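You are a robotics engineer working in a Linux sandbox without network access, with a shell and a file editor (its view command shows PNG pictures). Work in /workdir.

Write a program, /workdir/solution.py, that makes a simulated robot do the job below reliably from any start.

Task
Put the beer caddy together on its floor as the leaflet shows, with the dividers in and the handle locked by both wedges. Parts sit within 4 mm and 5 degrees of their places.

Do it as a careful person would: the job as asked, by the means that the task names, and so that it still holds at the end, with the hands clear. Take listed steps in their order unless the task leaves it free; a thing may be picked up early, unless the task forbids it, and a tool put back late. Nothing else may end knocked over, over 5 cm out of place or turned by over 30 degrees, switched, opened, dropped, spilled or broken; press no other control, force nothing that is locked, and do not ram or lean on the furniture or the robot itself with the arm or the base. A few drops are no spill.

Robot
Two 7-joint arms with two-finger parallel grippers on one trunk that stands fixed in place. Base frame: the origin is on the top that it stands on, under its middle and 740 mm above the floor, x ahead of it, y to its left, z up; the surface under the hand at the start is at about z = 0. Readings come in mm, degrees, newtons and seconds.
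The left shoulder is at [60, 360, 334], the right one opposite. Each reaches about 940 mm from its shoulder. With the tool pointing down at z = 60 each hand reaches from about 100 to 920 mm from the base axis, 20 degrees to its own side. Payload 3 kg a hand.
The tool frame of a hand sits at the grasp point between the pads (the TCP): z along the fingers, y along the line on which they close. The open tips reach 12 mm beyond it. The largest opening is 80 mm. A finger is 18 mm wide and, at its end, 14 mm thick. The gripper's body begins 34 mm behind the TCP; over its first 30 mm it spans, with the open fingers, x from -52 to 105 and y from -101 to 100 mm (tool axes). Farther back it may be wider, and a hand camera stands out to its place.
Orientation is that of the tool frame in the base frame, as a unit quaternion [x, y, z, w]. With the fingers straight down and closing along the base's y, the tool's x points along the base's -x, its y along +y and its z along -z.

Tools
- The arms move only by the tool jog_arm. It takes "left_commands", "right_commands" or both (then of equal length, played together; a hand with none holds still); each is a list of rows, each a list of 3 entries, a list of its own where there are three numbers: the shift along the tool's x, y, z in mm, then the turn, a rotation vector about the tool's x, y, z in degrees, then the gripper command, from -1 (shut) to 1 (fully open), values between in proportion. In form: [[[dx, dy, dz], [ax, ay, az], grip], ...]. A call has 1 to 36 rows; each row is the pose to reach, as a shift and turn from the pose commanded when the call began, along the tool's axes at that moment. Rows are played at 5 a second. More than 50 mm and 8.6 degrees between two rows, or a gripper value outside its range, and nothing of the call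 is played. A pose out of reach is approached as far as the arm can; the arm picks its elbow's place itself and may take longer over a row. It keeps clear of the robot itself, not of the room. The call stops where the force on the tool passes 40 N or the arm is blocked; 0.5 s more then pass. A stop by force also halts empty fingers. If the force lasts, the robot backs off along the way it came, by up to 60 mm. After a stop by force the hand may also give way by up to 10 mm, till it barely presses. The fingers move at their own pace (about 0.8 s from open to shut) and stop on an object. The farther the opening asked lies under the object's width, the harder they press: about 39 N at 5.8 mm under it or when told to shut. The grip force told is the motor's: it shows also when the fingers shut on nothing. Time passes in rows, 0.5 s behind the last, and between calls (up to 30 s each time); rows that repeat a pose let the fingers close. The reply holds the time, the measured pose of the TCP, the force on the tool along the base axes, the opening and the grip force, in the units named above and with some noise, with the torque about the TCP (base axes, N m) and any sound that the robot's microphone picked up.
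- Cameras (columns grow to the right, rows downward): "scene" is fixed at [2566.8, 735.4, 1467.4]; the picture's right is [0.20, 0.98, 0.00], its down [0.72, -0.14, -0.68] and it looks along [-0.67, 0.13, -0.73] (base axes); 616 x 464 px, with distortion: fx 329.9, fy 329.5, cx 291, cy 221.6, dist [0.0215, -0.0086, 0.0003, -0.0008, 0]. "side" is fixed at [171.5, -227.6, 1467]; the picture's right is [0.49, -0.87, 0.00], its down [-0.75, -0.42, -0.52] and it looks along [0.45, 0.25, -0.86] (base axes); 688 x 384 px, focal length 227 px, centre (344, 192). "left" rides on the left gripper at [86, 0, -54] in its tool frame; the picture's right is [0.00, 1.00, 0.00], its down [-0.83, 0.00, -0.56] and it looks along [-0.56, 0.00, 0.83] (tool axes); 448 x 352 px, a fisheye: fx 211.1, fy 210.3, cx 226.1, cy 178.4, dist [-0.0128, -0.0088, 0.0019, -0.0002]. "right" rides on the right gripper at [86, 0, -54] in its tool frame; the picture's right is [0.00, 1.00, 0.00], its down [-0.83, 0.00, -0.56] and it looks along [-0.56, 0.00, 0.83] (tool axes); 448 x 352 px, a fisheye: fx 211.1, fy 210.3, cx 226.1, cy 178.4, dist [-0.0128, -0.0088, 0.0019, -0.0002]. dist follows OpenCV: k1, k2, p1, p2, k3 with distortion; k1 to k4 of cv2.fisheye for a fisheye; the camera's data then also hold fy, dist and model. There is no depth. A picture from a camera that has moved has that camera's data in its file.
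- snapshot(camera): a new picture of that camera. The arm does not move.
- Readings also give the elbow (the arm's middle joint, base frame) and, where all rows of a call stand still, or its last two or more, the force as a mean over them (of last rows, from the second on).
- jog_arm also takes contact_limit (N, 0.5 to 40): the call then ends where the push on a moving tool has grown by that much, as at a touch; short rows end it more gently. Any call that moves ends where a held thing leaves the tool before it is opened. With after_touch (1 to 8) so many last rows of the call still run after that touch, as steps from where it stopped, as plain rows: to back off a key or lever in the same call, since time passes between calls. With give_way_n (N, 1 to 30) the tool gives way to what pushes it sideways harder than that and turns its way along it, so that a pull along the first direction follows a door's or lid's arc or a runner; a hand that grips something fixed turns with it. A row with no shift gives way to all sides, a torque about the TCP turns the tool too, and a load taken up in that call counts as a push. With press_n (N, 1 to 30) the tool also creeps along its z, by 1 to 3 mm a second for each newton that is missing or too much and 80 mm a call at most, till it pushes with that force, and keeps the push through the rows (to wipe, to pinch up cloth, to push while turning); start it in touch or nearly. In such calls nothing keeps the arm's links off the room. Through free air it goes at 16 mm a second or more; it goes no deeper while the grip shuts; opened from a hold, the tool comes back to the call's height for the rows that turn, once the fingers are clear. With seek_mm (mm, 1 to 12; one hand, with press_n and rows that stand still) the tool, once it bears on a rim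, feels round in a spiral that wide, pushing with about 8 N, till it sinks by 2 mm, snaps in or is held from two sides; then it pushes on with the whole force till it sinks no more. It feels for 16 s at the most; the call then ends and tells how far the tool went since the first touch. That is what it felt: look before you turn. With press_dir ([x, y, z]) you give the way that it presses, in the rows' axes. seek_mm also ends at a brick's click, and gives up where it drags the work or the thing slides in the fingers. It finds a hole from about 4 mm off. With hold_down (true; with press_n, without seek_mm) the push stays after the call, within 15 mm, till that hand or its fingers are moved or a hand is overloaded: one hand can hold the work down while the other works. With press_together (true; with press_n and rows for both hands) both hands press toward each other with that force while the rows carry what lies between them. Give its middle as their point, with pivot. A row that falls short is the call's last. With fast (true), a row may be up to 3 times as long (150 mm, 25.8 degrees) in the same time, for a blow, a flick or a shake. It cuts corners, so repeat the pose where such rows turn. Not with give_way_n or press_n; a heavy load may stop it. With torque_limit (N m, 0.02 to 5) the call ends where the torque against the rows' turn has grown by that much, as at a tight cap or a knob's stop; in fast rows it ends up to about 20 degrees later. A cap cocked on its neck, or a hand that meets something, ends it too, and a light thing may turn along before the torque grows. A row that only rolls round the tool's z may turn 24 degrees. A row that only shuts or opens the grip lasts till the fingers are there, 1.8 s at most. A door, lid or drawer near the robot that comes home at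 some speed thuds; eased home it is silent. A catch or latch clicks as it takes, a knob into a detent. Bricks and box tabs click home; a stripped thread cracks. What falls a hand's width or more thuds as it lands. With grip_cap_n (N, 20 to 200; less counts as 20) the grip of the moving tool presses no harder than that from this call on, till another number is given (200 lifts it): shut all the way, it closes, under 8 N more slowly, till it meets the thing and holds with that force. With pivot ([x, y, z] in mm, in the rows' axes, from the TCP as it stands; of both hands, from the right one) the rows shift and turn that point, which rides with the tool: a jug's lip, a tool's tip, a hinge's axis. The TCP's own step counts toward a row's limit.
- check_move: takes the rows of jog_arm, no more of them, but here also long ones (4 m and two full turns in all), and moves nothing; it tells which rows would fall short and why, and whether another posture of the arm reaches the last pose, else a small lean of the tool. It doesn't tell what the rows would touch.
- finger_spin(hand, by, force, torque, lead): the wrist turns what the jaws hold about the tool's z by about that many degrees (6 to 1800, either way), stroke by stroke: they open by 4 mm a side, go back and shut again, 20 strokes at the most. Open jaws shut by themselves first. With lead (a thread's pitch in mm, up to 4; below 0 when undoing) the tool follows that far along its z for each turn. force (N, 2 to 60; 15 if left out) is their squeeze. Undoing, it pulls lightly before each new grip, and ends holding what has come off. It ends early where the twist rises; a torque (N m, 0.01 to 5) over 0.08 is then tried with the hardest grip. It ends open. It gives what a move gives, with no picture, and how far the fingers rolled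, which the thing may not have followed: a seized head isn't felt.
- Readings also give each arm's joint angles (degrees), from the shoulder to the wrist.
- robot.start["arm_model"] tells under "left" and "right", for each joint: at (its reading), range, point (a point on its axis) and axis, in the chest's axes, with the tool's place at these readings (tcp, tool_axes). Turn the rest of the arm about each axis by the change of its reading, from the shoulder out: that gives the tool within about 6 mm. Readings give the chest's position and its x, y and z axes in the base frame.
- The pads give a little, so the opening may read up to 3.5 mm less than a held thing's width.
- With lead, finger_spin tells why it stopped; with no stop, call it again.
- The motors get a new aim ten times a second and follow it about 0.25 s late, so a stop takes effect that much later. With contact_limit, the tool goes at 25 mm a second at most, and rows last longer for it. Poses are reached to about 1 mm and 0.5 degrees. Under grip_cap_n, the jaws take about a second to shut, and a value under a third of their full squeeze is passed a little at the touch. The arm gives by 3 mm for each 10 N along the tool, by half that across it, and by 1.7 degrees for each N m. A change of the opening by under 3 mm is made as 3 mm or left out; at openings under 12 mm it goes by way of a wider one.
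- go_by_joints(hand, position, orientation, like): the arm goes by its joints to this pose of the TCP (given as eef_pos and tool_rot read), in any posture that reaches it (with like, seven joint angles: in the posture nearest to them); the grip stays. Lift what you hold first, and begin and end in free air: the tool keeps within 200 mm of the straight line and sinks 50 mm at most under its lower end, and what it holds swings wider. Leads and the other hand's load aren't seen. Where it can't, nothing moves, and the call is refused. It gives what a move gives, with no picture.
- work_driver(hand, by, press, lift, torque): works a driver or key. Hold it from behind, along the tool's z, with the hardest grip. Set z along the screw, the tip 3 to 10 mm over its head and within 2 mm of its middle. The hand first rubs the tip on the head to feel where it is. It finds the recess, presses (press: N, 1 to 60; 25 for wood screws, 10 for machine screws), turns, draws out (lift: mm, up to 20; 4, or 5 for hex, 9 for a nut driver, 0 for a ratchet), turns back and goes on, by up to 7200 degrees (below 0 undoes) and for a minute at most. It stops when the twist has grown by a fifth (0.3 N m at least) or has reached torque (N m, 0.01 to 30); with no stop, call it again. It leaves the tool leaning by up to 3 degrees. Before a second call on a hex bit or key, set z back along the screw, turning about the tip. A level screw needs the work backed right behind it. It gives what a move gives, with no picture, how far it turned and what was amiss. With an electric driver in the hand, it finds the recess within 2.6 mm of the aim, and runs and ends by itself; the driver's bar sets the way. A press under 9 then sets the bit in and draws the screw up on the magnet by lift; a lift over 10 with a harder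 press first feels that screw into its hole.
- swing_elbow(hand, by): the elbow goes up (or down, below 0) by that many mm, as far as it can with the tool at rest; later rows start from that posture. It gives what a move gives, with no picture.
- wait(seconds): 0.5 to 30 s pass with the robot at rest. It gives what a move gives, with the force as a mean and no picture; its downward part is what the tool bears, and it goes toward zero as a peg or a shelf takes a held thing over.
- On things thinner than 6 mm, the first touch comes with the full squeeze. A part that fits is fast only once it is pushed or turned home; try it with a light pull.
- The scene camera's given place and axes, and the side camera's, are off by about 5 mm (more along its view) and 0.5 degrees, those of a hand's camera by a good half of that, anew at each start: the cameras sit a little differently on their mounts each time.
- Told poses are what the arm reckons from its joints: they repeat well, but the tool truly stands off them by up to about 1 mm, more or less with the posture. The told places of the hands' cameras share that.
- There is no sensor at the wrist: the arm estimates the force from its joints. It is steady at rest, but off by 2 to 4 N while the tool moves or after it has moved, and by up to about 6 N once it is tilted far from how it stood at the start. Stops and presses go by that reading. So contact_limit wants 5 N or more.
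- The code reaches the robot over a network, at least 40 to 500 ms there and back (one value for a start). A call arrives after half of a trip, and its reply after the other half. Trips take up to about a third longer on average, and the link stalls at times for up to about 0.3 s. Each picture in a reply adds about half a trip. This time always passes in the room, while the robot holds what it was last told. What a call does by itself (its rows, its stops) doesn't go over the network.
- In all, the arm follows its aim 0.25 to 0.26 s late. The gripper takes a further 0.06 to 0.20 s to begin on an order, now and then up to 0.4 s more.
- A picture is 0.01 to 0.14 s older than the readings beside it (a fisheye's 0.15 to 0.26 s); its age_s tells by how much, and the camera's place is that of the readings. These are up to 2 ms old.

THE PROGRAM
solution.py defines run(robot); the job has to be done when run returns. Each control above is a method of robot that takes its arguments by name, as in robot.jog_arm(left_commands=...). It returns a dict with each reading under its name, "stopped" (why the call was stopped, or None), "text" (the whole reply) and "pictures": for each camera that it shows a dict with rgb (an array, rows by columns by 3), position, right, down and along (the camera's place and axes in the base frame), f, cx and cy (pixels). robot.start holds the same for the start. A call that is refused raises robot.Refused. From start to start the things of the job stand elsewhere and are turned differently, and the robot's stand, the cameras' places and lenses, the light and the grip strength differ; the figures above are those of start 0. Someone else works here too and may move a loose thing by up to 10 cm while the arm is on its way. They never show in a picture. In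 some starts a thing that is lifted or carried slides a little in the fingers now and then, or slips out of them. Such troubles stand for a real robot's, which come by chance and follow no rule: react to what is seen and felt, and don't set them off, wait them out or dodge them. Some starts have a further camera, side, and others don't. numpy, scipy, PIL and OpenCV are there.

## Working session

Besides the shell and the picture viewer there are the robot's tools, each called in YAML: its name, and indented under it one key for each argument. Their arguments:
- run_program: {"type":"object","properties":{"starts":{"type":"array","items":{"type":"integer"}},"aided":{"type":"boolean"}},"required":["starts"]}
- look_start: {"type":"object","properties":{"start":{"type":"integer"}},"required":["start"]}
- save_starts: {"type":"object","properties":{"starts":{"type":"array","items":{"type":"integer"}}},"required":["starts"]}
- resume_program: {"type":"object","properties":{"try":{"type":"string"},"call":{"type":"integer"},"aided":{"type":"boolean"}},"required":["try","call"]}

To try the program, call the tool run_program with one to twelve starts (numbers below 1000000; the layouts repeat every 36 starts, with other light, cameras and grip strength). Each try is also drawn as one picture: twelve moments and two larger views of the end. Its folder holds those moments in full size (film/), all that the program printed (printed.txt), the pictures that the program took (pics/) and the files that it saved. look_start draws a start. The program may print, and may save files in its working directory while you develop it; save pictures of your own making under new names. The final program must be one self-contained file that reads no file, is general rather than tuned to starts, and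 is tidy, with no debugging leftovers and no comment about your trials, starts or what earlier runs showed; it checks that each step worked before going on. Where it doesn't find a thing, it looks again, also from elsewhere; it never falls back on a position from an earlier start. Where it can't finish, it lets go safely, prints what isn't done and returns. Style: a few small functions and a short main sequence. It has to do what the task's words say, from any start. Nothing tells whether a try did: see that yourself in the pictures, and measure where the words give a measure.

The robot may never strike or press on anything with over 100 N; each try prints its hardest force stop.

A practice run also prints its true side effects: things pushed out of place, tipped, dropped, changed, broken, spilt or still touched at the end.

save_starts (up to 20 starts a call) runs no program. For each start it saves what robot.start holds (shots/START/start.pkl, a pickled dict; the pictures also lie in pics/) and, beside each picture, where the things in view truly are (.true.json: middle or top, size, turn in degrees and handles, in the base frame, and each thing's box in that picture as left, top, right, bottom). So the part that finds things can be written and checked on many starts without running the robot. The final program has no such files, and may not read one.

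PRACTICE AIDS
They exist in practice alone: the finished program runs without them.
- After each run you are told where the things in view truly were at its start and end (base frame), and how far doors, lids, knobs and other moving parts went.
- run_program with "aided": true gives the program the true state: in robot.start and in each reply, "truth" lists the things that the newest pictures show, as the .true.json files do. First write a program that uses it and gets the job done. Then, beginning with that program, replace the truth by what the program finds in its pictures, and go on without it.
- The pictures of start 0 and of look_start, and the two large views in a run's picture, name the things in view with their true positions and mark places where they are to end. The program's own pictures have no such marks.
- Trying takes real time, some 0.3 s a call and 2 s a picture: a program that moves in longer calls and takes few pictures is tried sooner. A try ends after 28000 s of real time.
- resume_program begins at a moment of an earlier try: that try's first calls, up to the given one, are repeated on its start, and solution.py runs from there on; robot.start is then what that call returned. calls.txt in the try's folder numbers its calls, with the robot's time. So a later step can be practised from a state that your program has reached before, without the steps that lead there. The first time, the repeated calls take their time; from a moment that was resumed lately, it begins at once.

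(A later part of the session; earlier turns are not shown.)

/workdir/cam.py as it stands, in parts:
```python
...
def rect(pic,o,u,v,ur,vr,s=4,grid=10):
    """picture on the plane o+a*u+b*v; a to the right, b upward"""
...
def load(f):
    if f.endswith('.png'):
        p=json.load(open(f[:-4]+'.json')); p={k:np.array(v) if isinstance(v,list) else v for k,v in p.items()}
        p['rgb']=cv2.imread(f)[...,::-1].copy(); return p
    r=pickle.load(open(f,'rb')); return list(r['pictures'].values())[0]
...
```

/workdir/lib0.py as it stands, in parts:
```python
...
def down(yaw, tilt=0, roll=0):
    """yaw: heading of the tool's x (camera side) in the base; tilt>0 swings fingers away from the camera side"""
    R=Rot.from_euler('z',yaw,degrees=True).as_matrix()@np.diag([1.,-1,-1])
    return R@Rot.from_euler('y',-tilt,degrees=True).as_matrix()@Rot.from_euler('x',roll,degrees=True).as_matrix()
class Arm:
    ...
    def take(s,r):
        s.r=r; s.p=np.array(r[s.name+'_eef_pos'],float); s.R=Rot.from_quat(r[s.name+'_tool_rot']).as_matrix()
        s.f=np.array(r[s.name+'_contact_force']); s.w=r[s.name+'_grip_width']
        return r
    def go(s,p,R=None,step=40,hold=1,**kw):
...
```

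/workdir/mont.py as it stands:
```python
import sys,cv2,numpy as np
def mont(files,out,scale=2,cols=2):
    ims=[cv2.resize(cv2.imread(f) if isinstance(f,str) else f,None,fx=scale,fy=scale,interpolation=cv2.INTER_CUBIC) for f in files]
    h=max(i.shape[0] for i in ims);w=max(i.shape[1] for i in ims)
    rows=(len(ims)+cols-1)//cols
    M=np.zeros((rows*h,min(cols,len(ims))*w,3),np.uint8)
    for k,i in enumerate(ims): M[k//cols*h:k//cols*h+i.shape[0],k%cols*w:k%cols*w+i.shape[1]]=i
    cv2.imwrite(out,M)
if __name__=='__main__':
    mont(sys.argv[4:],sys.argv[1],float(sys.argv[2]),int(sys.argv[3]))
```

View /workdir/tmp/a.png

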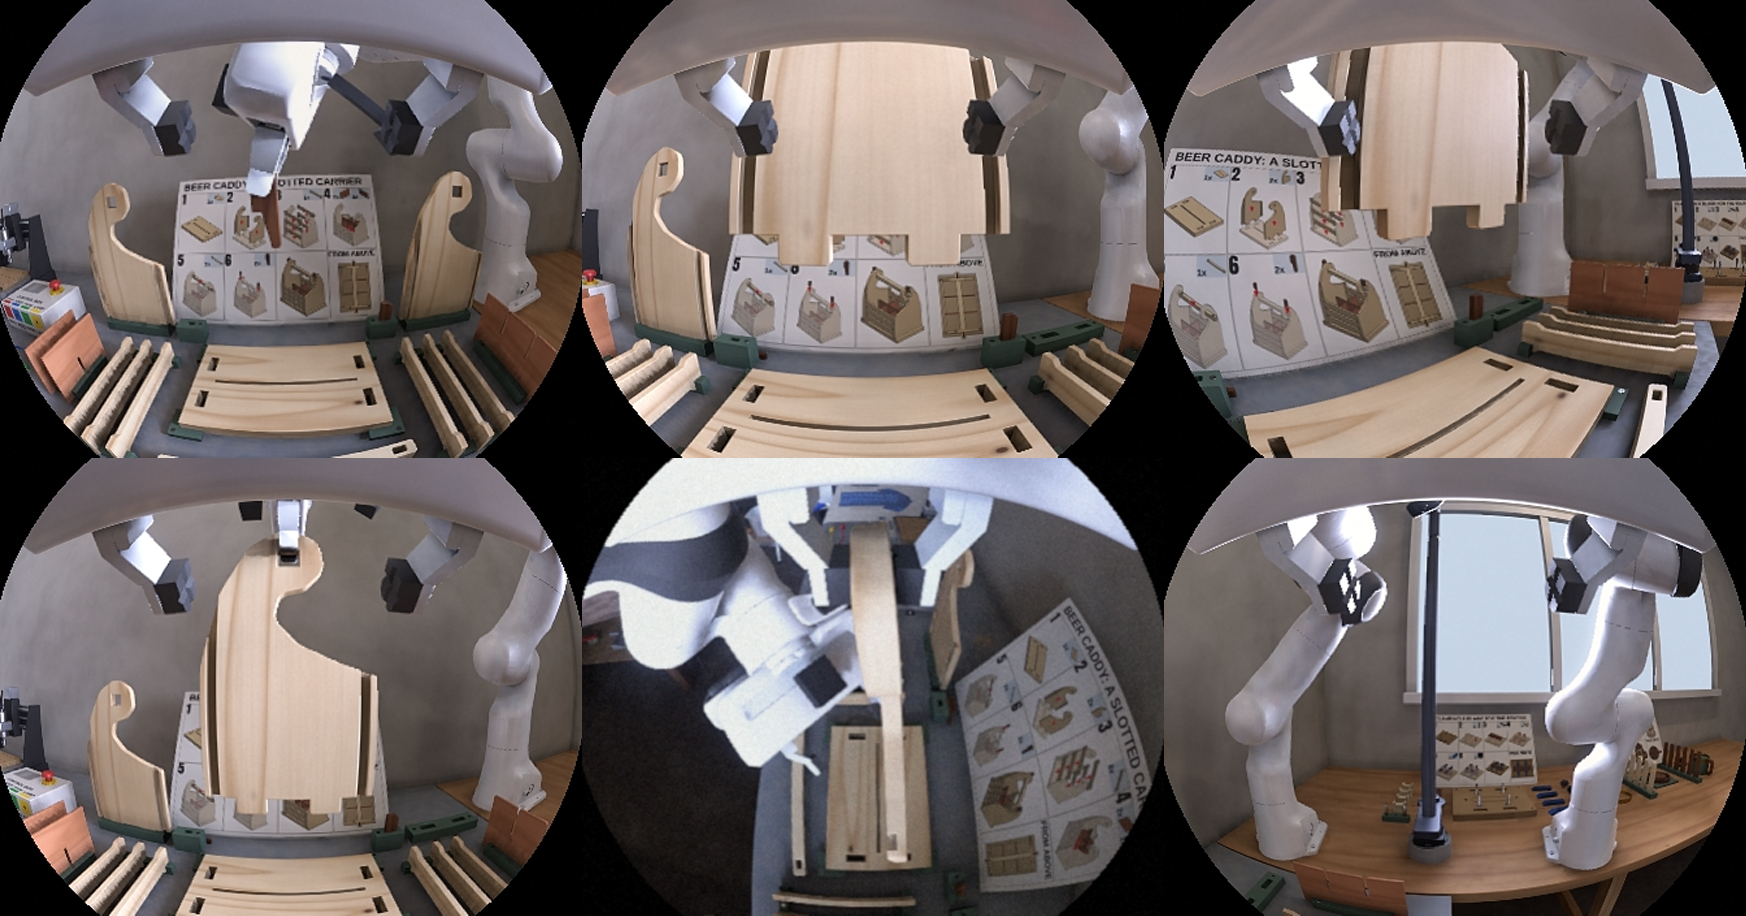

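```bash
cd /workdir; python -c "
from mont import *
from cam import *
D='runs/006_start2/'
L=lambda n: load(D+f'v_{n}.pkl')
for n in 'left_wedge left_wedge2 left_tenon left_panel left_tenon2 left_tenon3'.split():
    r=pickle.load(open(D+f'v_{n}.pkl','rb'));print(n,[(t['centre'],t['yaw'],t['tilt']) for t in r['truth'] if t['centre'][2]>200])
a=rect(L('left_tenon'),[560,-143,151],[1,0,0],[0,0,1],(-90,90),(-10,40),7,5)
b=rect(L('left_tenon2'),[560,-143,151],[1,0,0],[0,0,1],(-90,90),(-10,40),7,5)
r=pickle.load(open(D+f'v_left_wedge2.pkl','rb'));c=[t['centre'] for t in r['truth'] if t['centre'][2]>200][0]
c=rect(L('left_wedge2'),np.array(c)+[0,4,0],[1,0,0],[0,0,1],(-30,30),(-50,50),7,5)
cv2.imwrite('tmp/a.png',np.hstack([np.vstack([a,b])[:700],c[:700]]))
"
```

```text
left_wedge [([567.0, -118.0, 266.0], -2.0, 3)]
left_wedge2 [([571.0, -131.0, 258.0], -4.0, 6)]
left_tenon [([560.0, -150.0, 294.0], 90.0, 0)]
left_panel [([560.0, -150.0, 294.0], 90.0, 0)]
left_tenon2 [([560.0, -152.0, 294.0], 90.0, 1)]
left_tenon3 [([549.0, -166.0, 297.0], 90.0, 9)]
```

View /workdir/tmp/a.png

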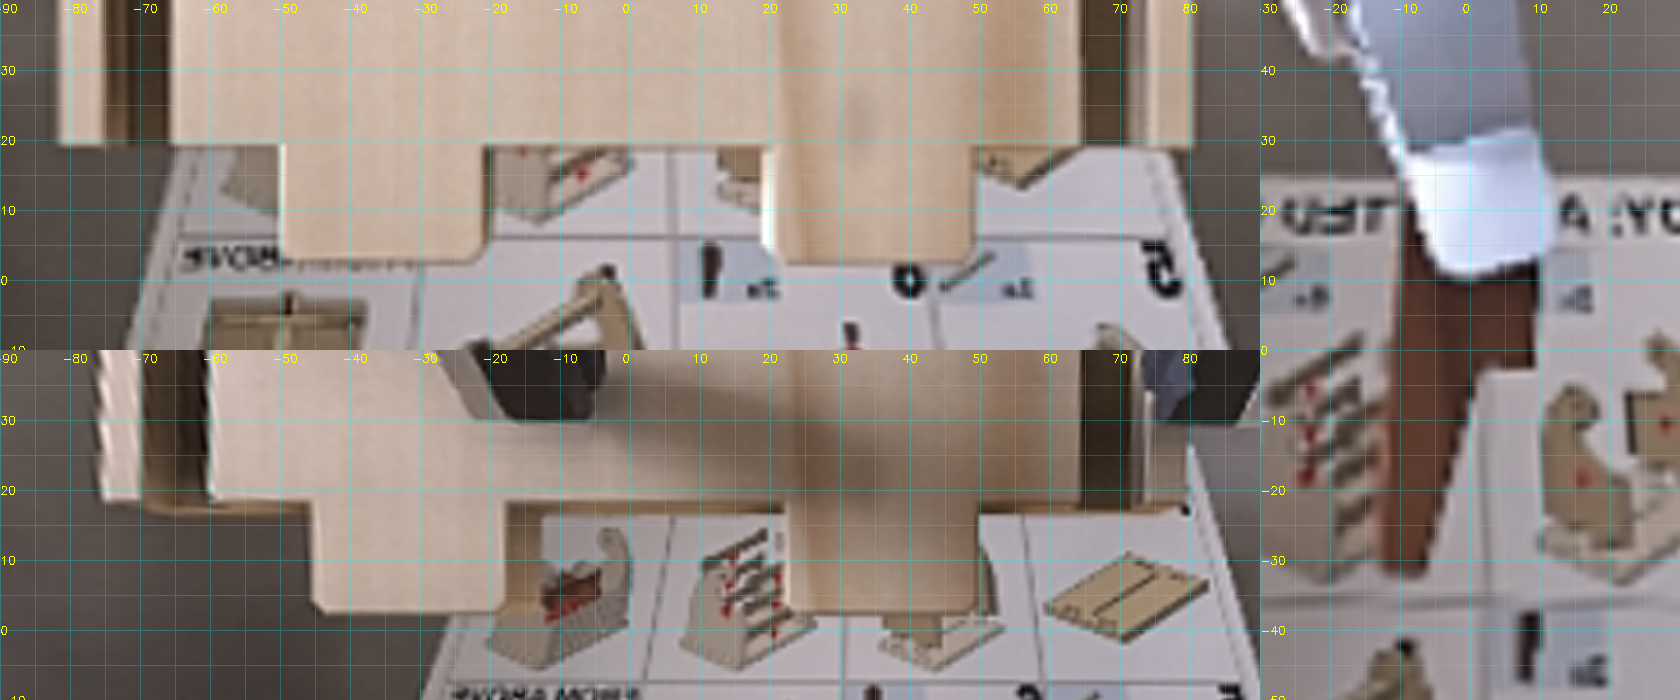

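```bash
cd /workdir; cat lib0.py > solution.py; cat >> solution.py <<'E'
import time
def run(robot):
    L=Arm(robot,'left'); R=Arm(robot,'right')
    L.go([450,300,400],down(90))
    R.go([560,-165,400])
    p=np.array([560,-165,200.]);Q=down(180)
    R.go(p,Q)
    cur=np.zeros(3); log={}
    def path(pts,**kw):
        nonlocal cur
        rows=[[list(Q.T@(np.array(q,float)-cur)),[0,0,0],1] for q in pts]; cur=np.array(pts[-1],float)
        R.take(robot.jog_arm(right_commands=rows,**kw))
        return np.r_[R.p-p-cur,np.degrees(Rot.from_matrix(R.R@Q.T).as_rotvec())]
    rng=np.random.default_rng(0)
    T=rng.uniform(-1.5,1.5,(10,3))
    pats={'direct':[(0,0,0)],'up4':[(0,0,4),(0,0,4),(0,0,2),(0,0,0)],
      'diag':[(4,4,4),(4,4,4),(2,2,2),(0,0,0)],
      'diagslow':[(4,4,4),(4,4,4),(3,3,3),(2,2,2),(1,1,1),(.5,.5,.5),(0,0,0)],
      'diag_down':[(4,4,4),(4,4,4),(2,2,4),(0,0,4),(0,0,4),(0,0,2),(0,0,0)],
      'spiral':[(a*np.cos(i*1.57),a*np.sin(i*1.57),0) for i,a in enumerate(np.linspace(4,0,16))],
      'hold':[(0,0,0)]*12}
    t=time.time()
    for n,pat in pats.items():
        E=np.array([path([t_+np.array(q) for q in pat]) for t_ in T])
        print(n,'mean',E.mean(0).round(2),'sd',E.std(0).round(2),R.r['clock'],time.time()-t)
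    for d in ((0,0,-3),(0,2,0),(2,0,0)):
        print(d); print(np.array([path([cur+d]) for i in range(8)]).round(2))
E
```

```text
(no output)
```

run_program:
  starts: [2,3]

```text
start 2: the program ran to its end; ended at 178 s after 97 calls; force stops 0; side effects: none; picture: runs/007_start2/film.png
truly, at the start (base frame, mm): end panel middle [850.0, -300.0, 145.0], turned 90.0 degrees; side slat middle [820.0, -110.0, 23.0], turned -90.0 degrees; side slat middle [782.0, -110.0, 23.0], turned -90.0 degrees; side slat middle [744.0, -110.0, 23.0], turned -90.0 degrees; short divider middle [875.0, -130.0, 49.0], turned -90.0 degrees; walnut wedge middle [730.0, -285.0, 36.0], turned 0.0 degrees; end panel middle [270.0, -300.0, 145.0], turned 90.0 degrees; side slat middle [376.0, -110.0, 23.0], turned -90.0 degrees; side slat middle [338.0, -110.0, 23.0], turned -90.0 degrees; side slat middle [300.0, -110.0, 23.0], turned -90.0 degrees; short divider middle [921.0, -130.0, 49.0], turned -90.0 degrees; walnut wedge middle [389.0, -285.0, 36.0], turned 180.0 degrees; long divider middle [225.0, -120.0, 52.0], turned -90.0 degrees; handle bar middle [557.0, -29.0, 9.0], turned -176.0 degrees; caddy leaflet middle [578.0, -424.0, 133.0], turned -179.0 degrees; caddy floor middle [560.0, -165.0, 9.0], turned 180.0 degrees
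truly, at the end (base frame, mm): end panel middle [850.0, -300.0, 145.0], turned 90.0 degrees; side slat middle [820.0, -110.0, 23.0], turned -90.0 degrees; side slat middle [782.0, -110.0, 23.0], turned -90.0 degrees; side slat middle [744.0, -110.0, 23.0], turned -90.0 degrees; short divider middle [875.0, -130.0, 49.0], turned -90.0 degrees; walnut wedge middle [730.0, -285.0, 36.0], turned 0.0 degrees; end panel middle [270.0, -300.0, 145.0], turned 90.0 degrees; side slat middle [376.0, -110.0, 23.0], turned -90.0 degrees; side slat middle [338.0, -110.0, 23.0], turned -90.0 degrees; side slat middle [300.0, -110.0, 23.0], turned -90.0 degrees; short divider middle [921.0, -130.0, 49.0], turned -90.0 degrees; walnut wedge middle [389.0, -285.0, 36.0], turned 180.0 degrees; long divider middle [225.0, -120.0, 52.0], turned -90.0 degrees; handle bar middle [557.0, -29.0, 9.0], turned -176.0 degrees; caddy floor middle [560.0, -165.0, 9.0], turned 180.0 degrees; caddy leaflet middle [578.0, -424.0, 133.0], turned -179.0 degrees
direct mean [ 0.2  -0.36 -0.43 -0.   -0.1   0.  ] sd [0.27 0.18 0.31 0.   0.03 0.  ] 16.5 8.277230024337769
up4 mean [ 0.41 -0.49 -0.27 -0.   -0.09  0.  ] sd [0.25 0.24 0.25 0.   0.05 0.  ] 31.2 23.851781368255615
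diag mean [ 0.45 -0.59 -0.01 -0.   -0.11  0.  ] sd [0.14 0.32 0.23 0.   0.   0.  ] 45.9 39.83550953865051
diagslow mean [ 0.92 -0.37  0.25 -0.   -0.11  0.  ] sd [0.27 0.27 0.27 0.   0.   0.  ] 66.7 61.967997312545776
diag_down mean [ 0.93 -0.5   0.52 -0.   -0.1   0.  ] sd [0.31 0.3  0.24 0.   0.03 0.  ] 87.4 85.23357129096985
spiral mean [ 1.21 -0.19  0.51 -0.   -0.11  0.  ] sd [0.21 0.19 0.16 0.   0.   0.  ] 126.2 124.86064124107361
hold mean [ 1.29 -0.49  0.85 -0.   -0.11  0.  ] sd [0.24 0.27 0.32 0.   0.   0.  ] 156.9 151.96891522407532
(0, 0, -3)
[[ 1.46 -1.26  0.75 -0.   -0.11  0.  ]
 [ 1.36 -1.06  0.95 -0.   -0.11  0.  ]
 [ 1.66 -1.06  0.55 -0.   -0.11  0.  ]
 [ 1.76 -0.76  0.75 -0.   -0.11  0.  ]
 [ 1.46 -0.96  0.55  0.    0.    0.  ]
 [ 1.56 -0.86  1.15  0.    0.    0.  ]
 [ 1.46 -1.06  0.85 -0.   -0.11  0.  ]
 [ 1.66 -0.76  0.65 -0.   -0.11  0.  ]]
(0, 2, 0)
[[ 1.16 -0.56  1.05 -0.   -0.11  0.  ]
 [ 1.66 -0.56  0.85 -0.   -0.11  0.  ]
 [ 1.56 -0.26  0.85 -0.   -0.11  0.  ]
 [ 1.66 -0.96  0.75 -0.   -0.11  0.  ]
 [ 1.06 -0.26  0.55 -0.   -0.11  0.  ]
 [ 1.66 -0.46  0.55 -0.   -0.11  0.  ]
 [ 0.96 -0.16  0.25 -0.   -0.11  0.  ]
 [ 1.46 -0.86  0.55 -0.   -0.11  0.  ]]
(2, 0, 0)
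[[ 1.66 -0.46  1.35  0.    0.    0.  ]
 [ 1.86 -0.46  1.15 -0.   -0.11  0.  ]
 [ 1.16 -0.66  1.15 -0.   -0.11  0.  ]
 [ 1.26 -0.06  1.05 -0.   -0.11  0.  ]
 [ 1.56 -0.56  1.15 -0.   -0.11  0.  ]
 [ 1.06 -0.76  0.85 -0.   -0.11  0.  ]
 [ 1.16 -0.36  0.85 -0.   -0.11  0.  ]
 [ 1.56 -0.46  1.15 -0.   -0.11  0.  ]]

start 3: the program ran to its end; ended at 170 s after 97 calls; force stops 0; side effects: none; picture: runs/007_start3/film.png
truly, at the start (base frame, mm): end panel middle [850.0, -300.0, 145.0], turned 90.0 degrees; side slat middle [820.0, -110.0, 23.0], turned -90.0 degrees; side slat middle [782.0, -110.0, 23.0], turned -90.0 degrees; side slat middle [744.0, -110.0, 23.0], turned -90.0 degrees; short divider middle [875.0, -130.0, 49.0], turned -90.0 degrees; walnut wedge middle [730.0, -285.0, 36.0], turned 0.0 degrees; end panel middle [270.0, -300.0, 145.0], turned 90.0 degrees; side slat middle [376.0, -110.0, 23.0], turned -90.0 degrees; side slat middle [338.0, -110.0, 23.0], turned -90.0 degrees; side slat middle [265.0, -93.0, 19.0], turned -89.0 degrees; short divider middle [921.0, -130.0, 49.0], turned -90.0 degrees; walnut wedge middle [389.0, -285.0, 36.0], turned 180.0 degrees; long divider middle [225.0, -120.0, 52.0], turned -90.0 degrees; handle bar middle [583.0, 8.0, 9.0], turned -177.0 degrees; caddy leaflet middle [572.0, -437.0, 133.0], turned 180.0 degrees; caddy floor middle [560.0, -165.0, 9.0], turned 180.0 degrees
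truly, at the end (base frame, mm): end panel middle [850.0, -300.0, 145.0], turned 90.0 degrees; side slat middle [820.0, -110.0, 23.0], turned -90.0 degrees; side slat middle [782.0, -110.0, 23.0], turned -90.0 degrees; side slat middle [744.0, -110.0, 23.0], turned -90.0 degrees; short divider middle [875.0, -130.0, 49.0], turned -90.0 degrees; walnut wedge middle [730.0, -285.0, 36.0], turned 0.0 degrees; end panel middle [270.0, -300.0, 145.0], turned 90.0 degrees; side slat middle [376.0, -110.0, 23.0], turned -90.0 degrees; side slat middle [338.0, -110.0, 23.0], turned -90.0 degrees; side slat middle [265.0, -93.0, 19.0], turned -89.0 degrees; short divider middle [921.0, -130.0, 49.0], turned -90.0 degrees; walnut wedge middle [389.0, -285.0, 36.0], turned 180.0 degrees; long divider middle [225.0, -120.0, 52.0], turned -90.0 degrees; handle bar middle [583.0, 8.0, 9.0], turned -177.0 degrees; caddy floor middle [560.0, -165.0, 9.0], turned 180.0 degrees; caddy leaflet middle [572.0, -437.0, 133.0], turned 180.0 degrees
direct mean [ 0.54 -0.4  -0.24  0.    0.02  0.  ] sd [0.3  0.33 0.31 0.   0.05 0.  ] 15.6 8.681736946105957
up4 mean [ 0.7  -0.44  0.13  0.    0.03  0.  ] sd [0.24 0.2  0.13 0.   0.05 0.  ] 29.5 23.838252067565918
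diag mean [ 1.06 -0.52  0.2   0.    0.    0.  ] sd [0.36 0.13 0.27 0.   0.   0.  ] 43.3 39.261828899383545
diagslow mean [ 1.12 -0.31  0.5   0.    0.    0.  ] sd [0.35 0.13 0.19 0.   0.   0.  ] 63.1 59.72435188293457
diag_down mean [ 1.34 -0.6   0.73  0.    0.01  0.  ] sd [0.22 0.08 0.24 0.   0.03 0.  ] 83.0 82.43301510810852
spiral mean [ 1.33 -0.15  0.65  0.    0.    0.  ] sd [0.34 0.19 0.25 0.   0.   0.  ] 120.8 122.51094388961792
hold mean [ 1.63 -0.53  0.9   0.    0.    0.  ] sd [0.33 0.29 0.19 0.   0.   0.  ] 150.7 148.31332540512085
(0, 0, -3)
[[ 1.76 -0.56  1.05  0.    0.    0.  ]
 [ 1.86 -0.56  0.75  0.    0.11  0.  ]
 [ 1.66 -0.46  0.95  0.    0.    0.  ]
 [ 1.96 -0.46  1.15  0.    0.    0.  ]
 [ 1.76 -0.46  1.15  0.    0.    0.  ]
 [ 1.66 -0.56  1.15  0.    0.    0.  ]
 [ 1.56 -0.56  0.95  0.    0.    0.  ]
 [ 1.66 -0.56  0.85  0.    0.    0.  ]]
(0, 2, 0)
[[ 1.66 -0.06  1.05  0.    0.    0.  ]
 [ 1.56 -0.76  0.75  0.    0.    0.  ]
 [ 1.26 -0.56  0.85  0.    0.    0.  ]
 [ 1.36 -0.66  0.75  0.    0.    0.  ]
 [ 2.26 -0.46  1.05  0.    0.    0.  ]
 [ 1.96 -0.46  0.65  0.    0.    0.  ]
 [ 1.86 -0.26  0.85  0.    0.    0.  ]
 [ 1.66 -0.66  1.05  0.    0.    0.  ]]
(2, 0, 0)
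[[ 1.66 -0.66  0.85  0.    0.    0.  ]
 [ 1.76 -0.36  0.95  0.    0.    0.  ]
 [ 1.86 -0.26  1.05  0.    0.    0.  ]
 [ 1.66  0.04  0.85  0.    0.    0.  ]
 [ 1.76 -0.36  0.45  0.    0.11  0.  ]
 [ 1.36 -0.06  0.85  0.    0.11  0.  ]
 [ 1.46  0.04  0.75  0.    0.    0.  ]
 [ 1.96 -0.86  0.75  0.    0.    0.  ]]
```

```bash
cd /workdir; ls -l --time-style=full-iso solution.py runs/007_start2/ runs/007_start3/; free -g; pip list 2>/dev/null
```

```text
-rw-r--r-- 1 agent agent 2952 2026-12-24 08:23:58.497937879 +0000 solution.py

runs/007_start2/:
total 1200
-rw-r--r-- 1 agent agent    1773 1970-01-01 00:00:00.000000000 +0000 calls.txt
drwxr-xr-x 2 agent agent    4096 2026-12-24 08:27:38.885927982 +0000 film
-rw-r--r-- 1 agent agent 1206692 1970-01-01 00:00:00.000000000 +0000 film.png
drwxr-xr-x 2 agent agent    4096 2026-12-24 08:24:25.858655294 +0000 pics
-rw-r--r-- 1 agent agent    1730 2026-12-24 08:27:25.953934397 +0000 printed.txt
-rw-r--r-- 1 agent agent    2952 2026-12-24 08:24:25.325177966 +0000 solution.py

runs/007_start3/:
total 1212
-rw-r--r-- 1 agent agent    1772 1970-01-01 00:00:00.000000000 +0000 calls.txt
drwxr-xr-x 2 agent agent    4096 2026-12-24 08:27:34.109928196 +0000 film
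-rw-r--r-- 1 agent agent 1219204 1970-01-01 00:00:00.000000000 +0000 film.png
drwxr-xr-x 2 agent agent    4096 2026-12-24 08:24:25.803097601 +0000 pics
-rw-r--r-- 1 agent agent    1730 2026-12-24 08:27:22.349928725 +0000 printed.txt
-rw-r--r-- 1 agent agent    2952 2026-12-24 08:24:25.224269297 +0000 solution.py
               total        used        free      shared  buff/cache   available
Mem:               3           0           3           0           0           3
Swap:              0           0           0
```

```bash
cd /workdir; python -c "
from mont import *
mont([f'shots/{s}/pics/000_left.png' for s in (3,5,7,8,10,12,13,16,17,20,21,24,26,28,30,33,34,35,9,11)],'tmp/a.png',0.8,5)
import pickle
from scipy.spatial.transform import Rotation as Rot
for s in range(8):
    d=pickle.load(open(f'shots/{s}/start.pkl','rb'))
    for h in ('left','right'):
        R=np.array(d['arm_model'][h]['tool_axes']).T;p=d['pictures'][h]
        print(s,h,(R.T@(p['position']-d[h+'_eef_pos'])).round(1),(R.T@p['along']).round(4),(R.T@p['right']).round(4),p['f'],p['cx'],p['dist'][0])
"
```

```text
0 left [ 86.1  -0.3 -55.2] [-5.623e-01 -7.000e-04  8.269e-01] [-8.e-04  1.e+00  1.e-04] 211.1 226.1 -0.0128
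0 right [ 86.4   0.9 -54. ] [-0.5624 -0.0011  0.827 ] [-1.1e-03  1.0e+00  5.0e-04] 211.1 226.1 -0.0128
1 left [ 87.2  -0.4 -54.4] [-0.5628  0.0009  0.8266] [-9.0e-04  1.0e+00 -1.8e-03] 211.1 226.1 -0.0128
1 right [ 86.    0.5 -54.2] [-0.5626  0.0009  0.8266] [-0.0013  1.     -0.0019] 211.1 226.1 -0.0128
2 left [ 86.1   0.3 -54.7] [-5.627e-01 -4.000e-04  8.267e-01] [-8.e-04  1.e+00  1.e-04] 211.1 226.1 -0.0128
2 right [ 86.4  -0.4 -53.9] [-5.628e-01 -4.000e-04  8.265e-01] [-7.e-04  1.e+00 -1.e-04] 211.1 226.1 -0.0128
3 left [ 86.8  -0.2 -54.5] [-5.632e-01 -6.000e-04  8.264e-01] [-7.e-04  1.e+00  4.e-04] 211.1 226.1 -0.0128
3 right [ 85.7   0.1 -54. ] [-0.5631 -0.0009  0.8264] [-9.e-04  1.e+00  4.e-04] 211.1 226.1 -0.0128
4 left [ 86.7   0.1 -55.1] [-5.613e-01  4.000e-04  8.275e-01] [-1.e-04  1.e+00 -6.e-04] 211.1 226.1 -0.0128
4 right [ 86.   -0.5 -53.9] [-5.616e-01  5.000e-04  8.275e-01] [-3.e-04  1.e+00 -7.e-04] 211.1 226.1 -0.0128
5 left [ 86.6   0.1 -55.4] [-5.619e-01 -5.000e-04  8.273e-01] [1.e-04 1.e+00 8.e-04] 211.1 226.1 -0.0128
5 right [ 85.5  -0.5 -54. ] [-5.619e-01 -8.000e-04  8.273e-01] [-0.e+00  1.e+00  9.e-04] 211.1 226.1 -0.0128
6 left [ 86.4   0.1 -55.2] [-0.5636  0.001   0.8262] [ 9.e-04  1.e+00 -6.e-04] 211.1 226.1 -0.0128
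6 right [ 85.6  -0.4 -54. ] [-0.5641  0.0012  0.8258] [ 1.4e-03  1.0e+00 -5.0e-04] 211.1 226.1 -0.0128
7 left [ 85.6   0.  -55.2] [-5.619e-01 -3.000e-04  8.271e-01] [4.e-04 1.e+00 6.e-04] 211.1 226.1 -0.0128
7 right [ 87.1   0.  -54. ] [-5.622e-01 -1.000e-04  8.269e-01] [5.e-04 1.e+00 5.e-04] 211.1 226.1 -0.0128
```

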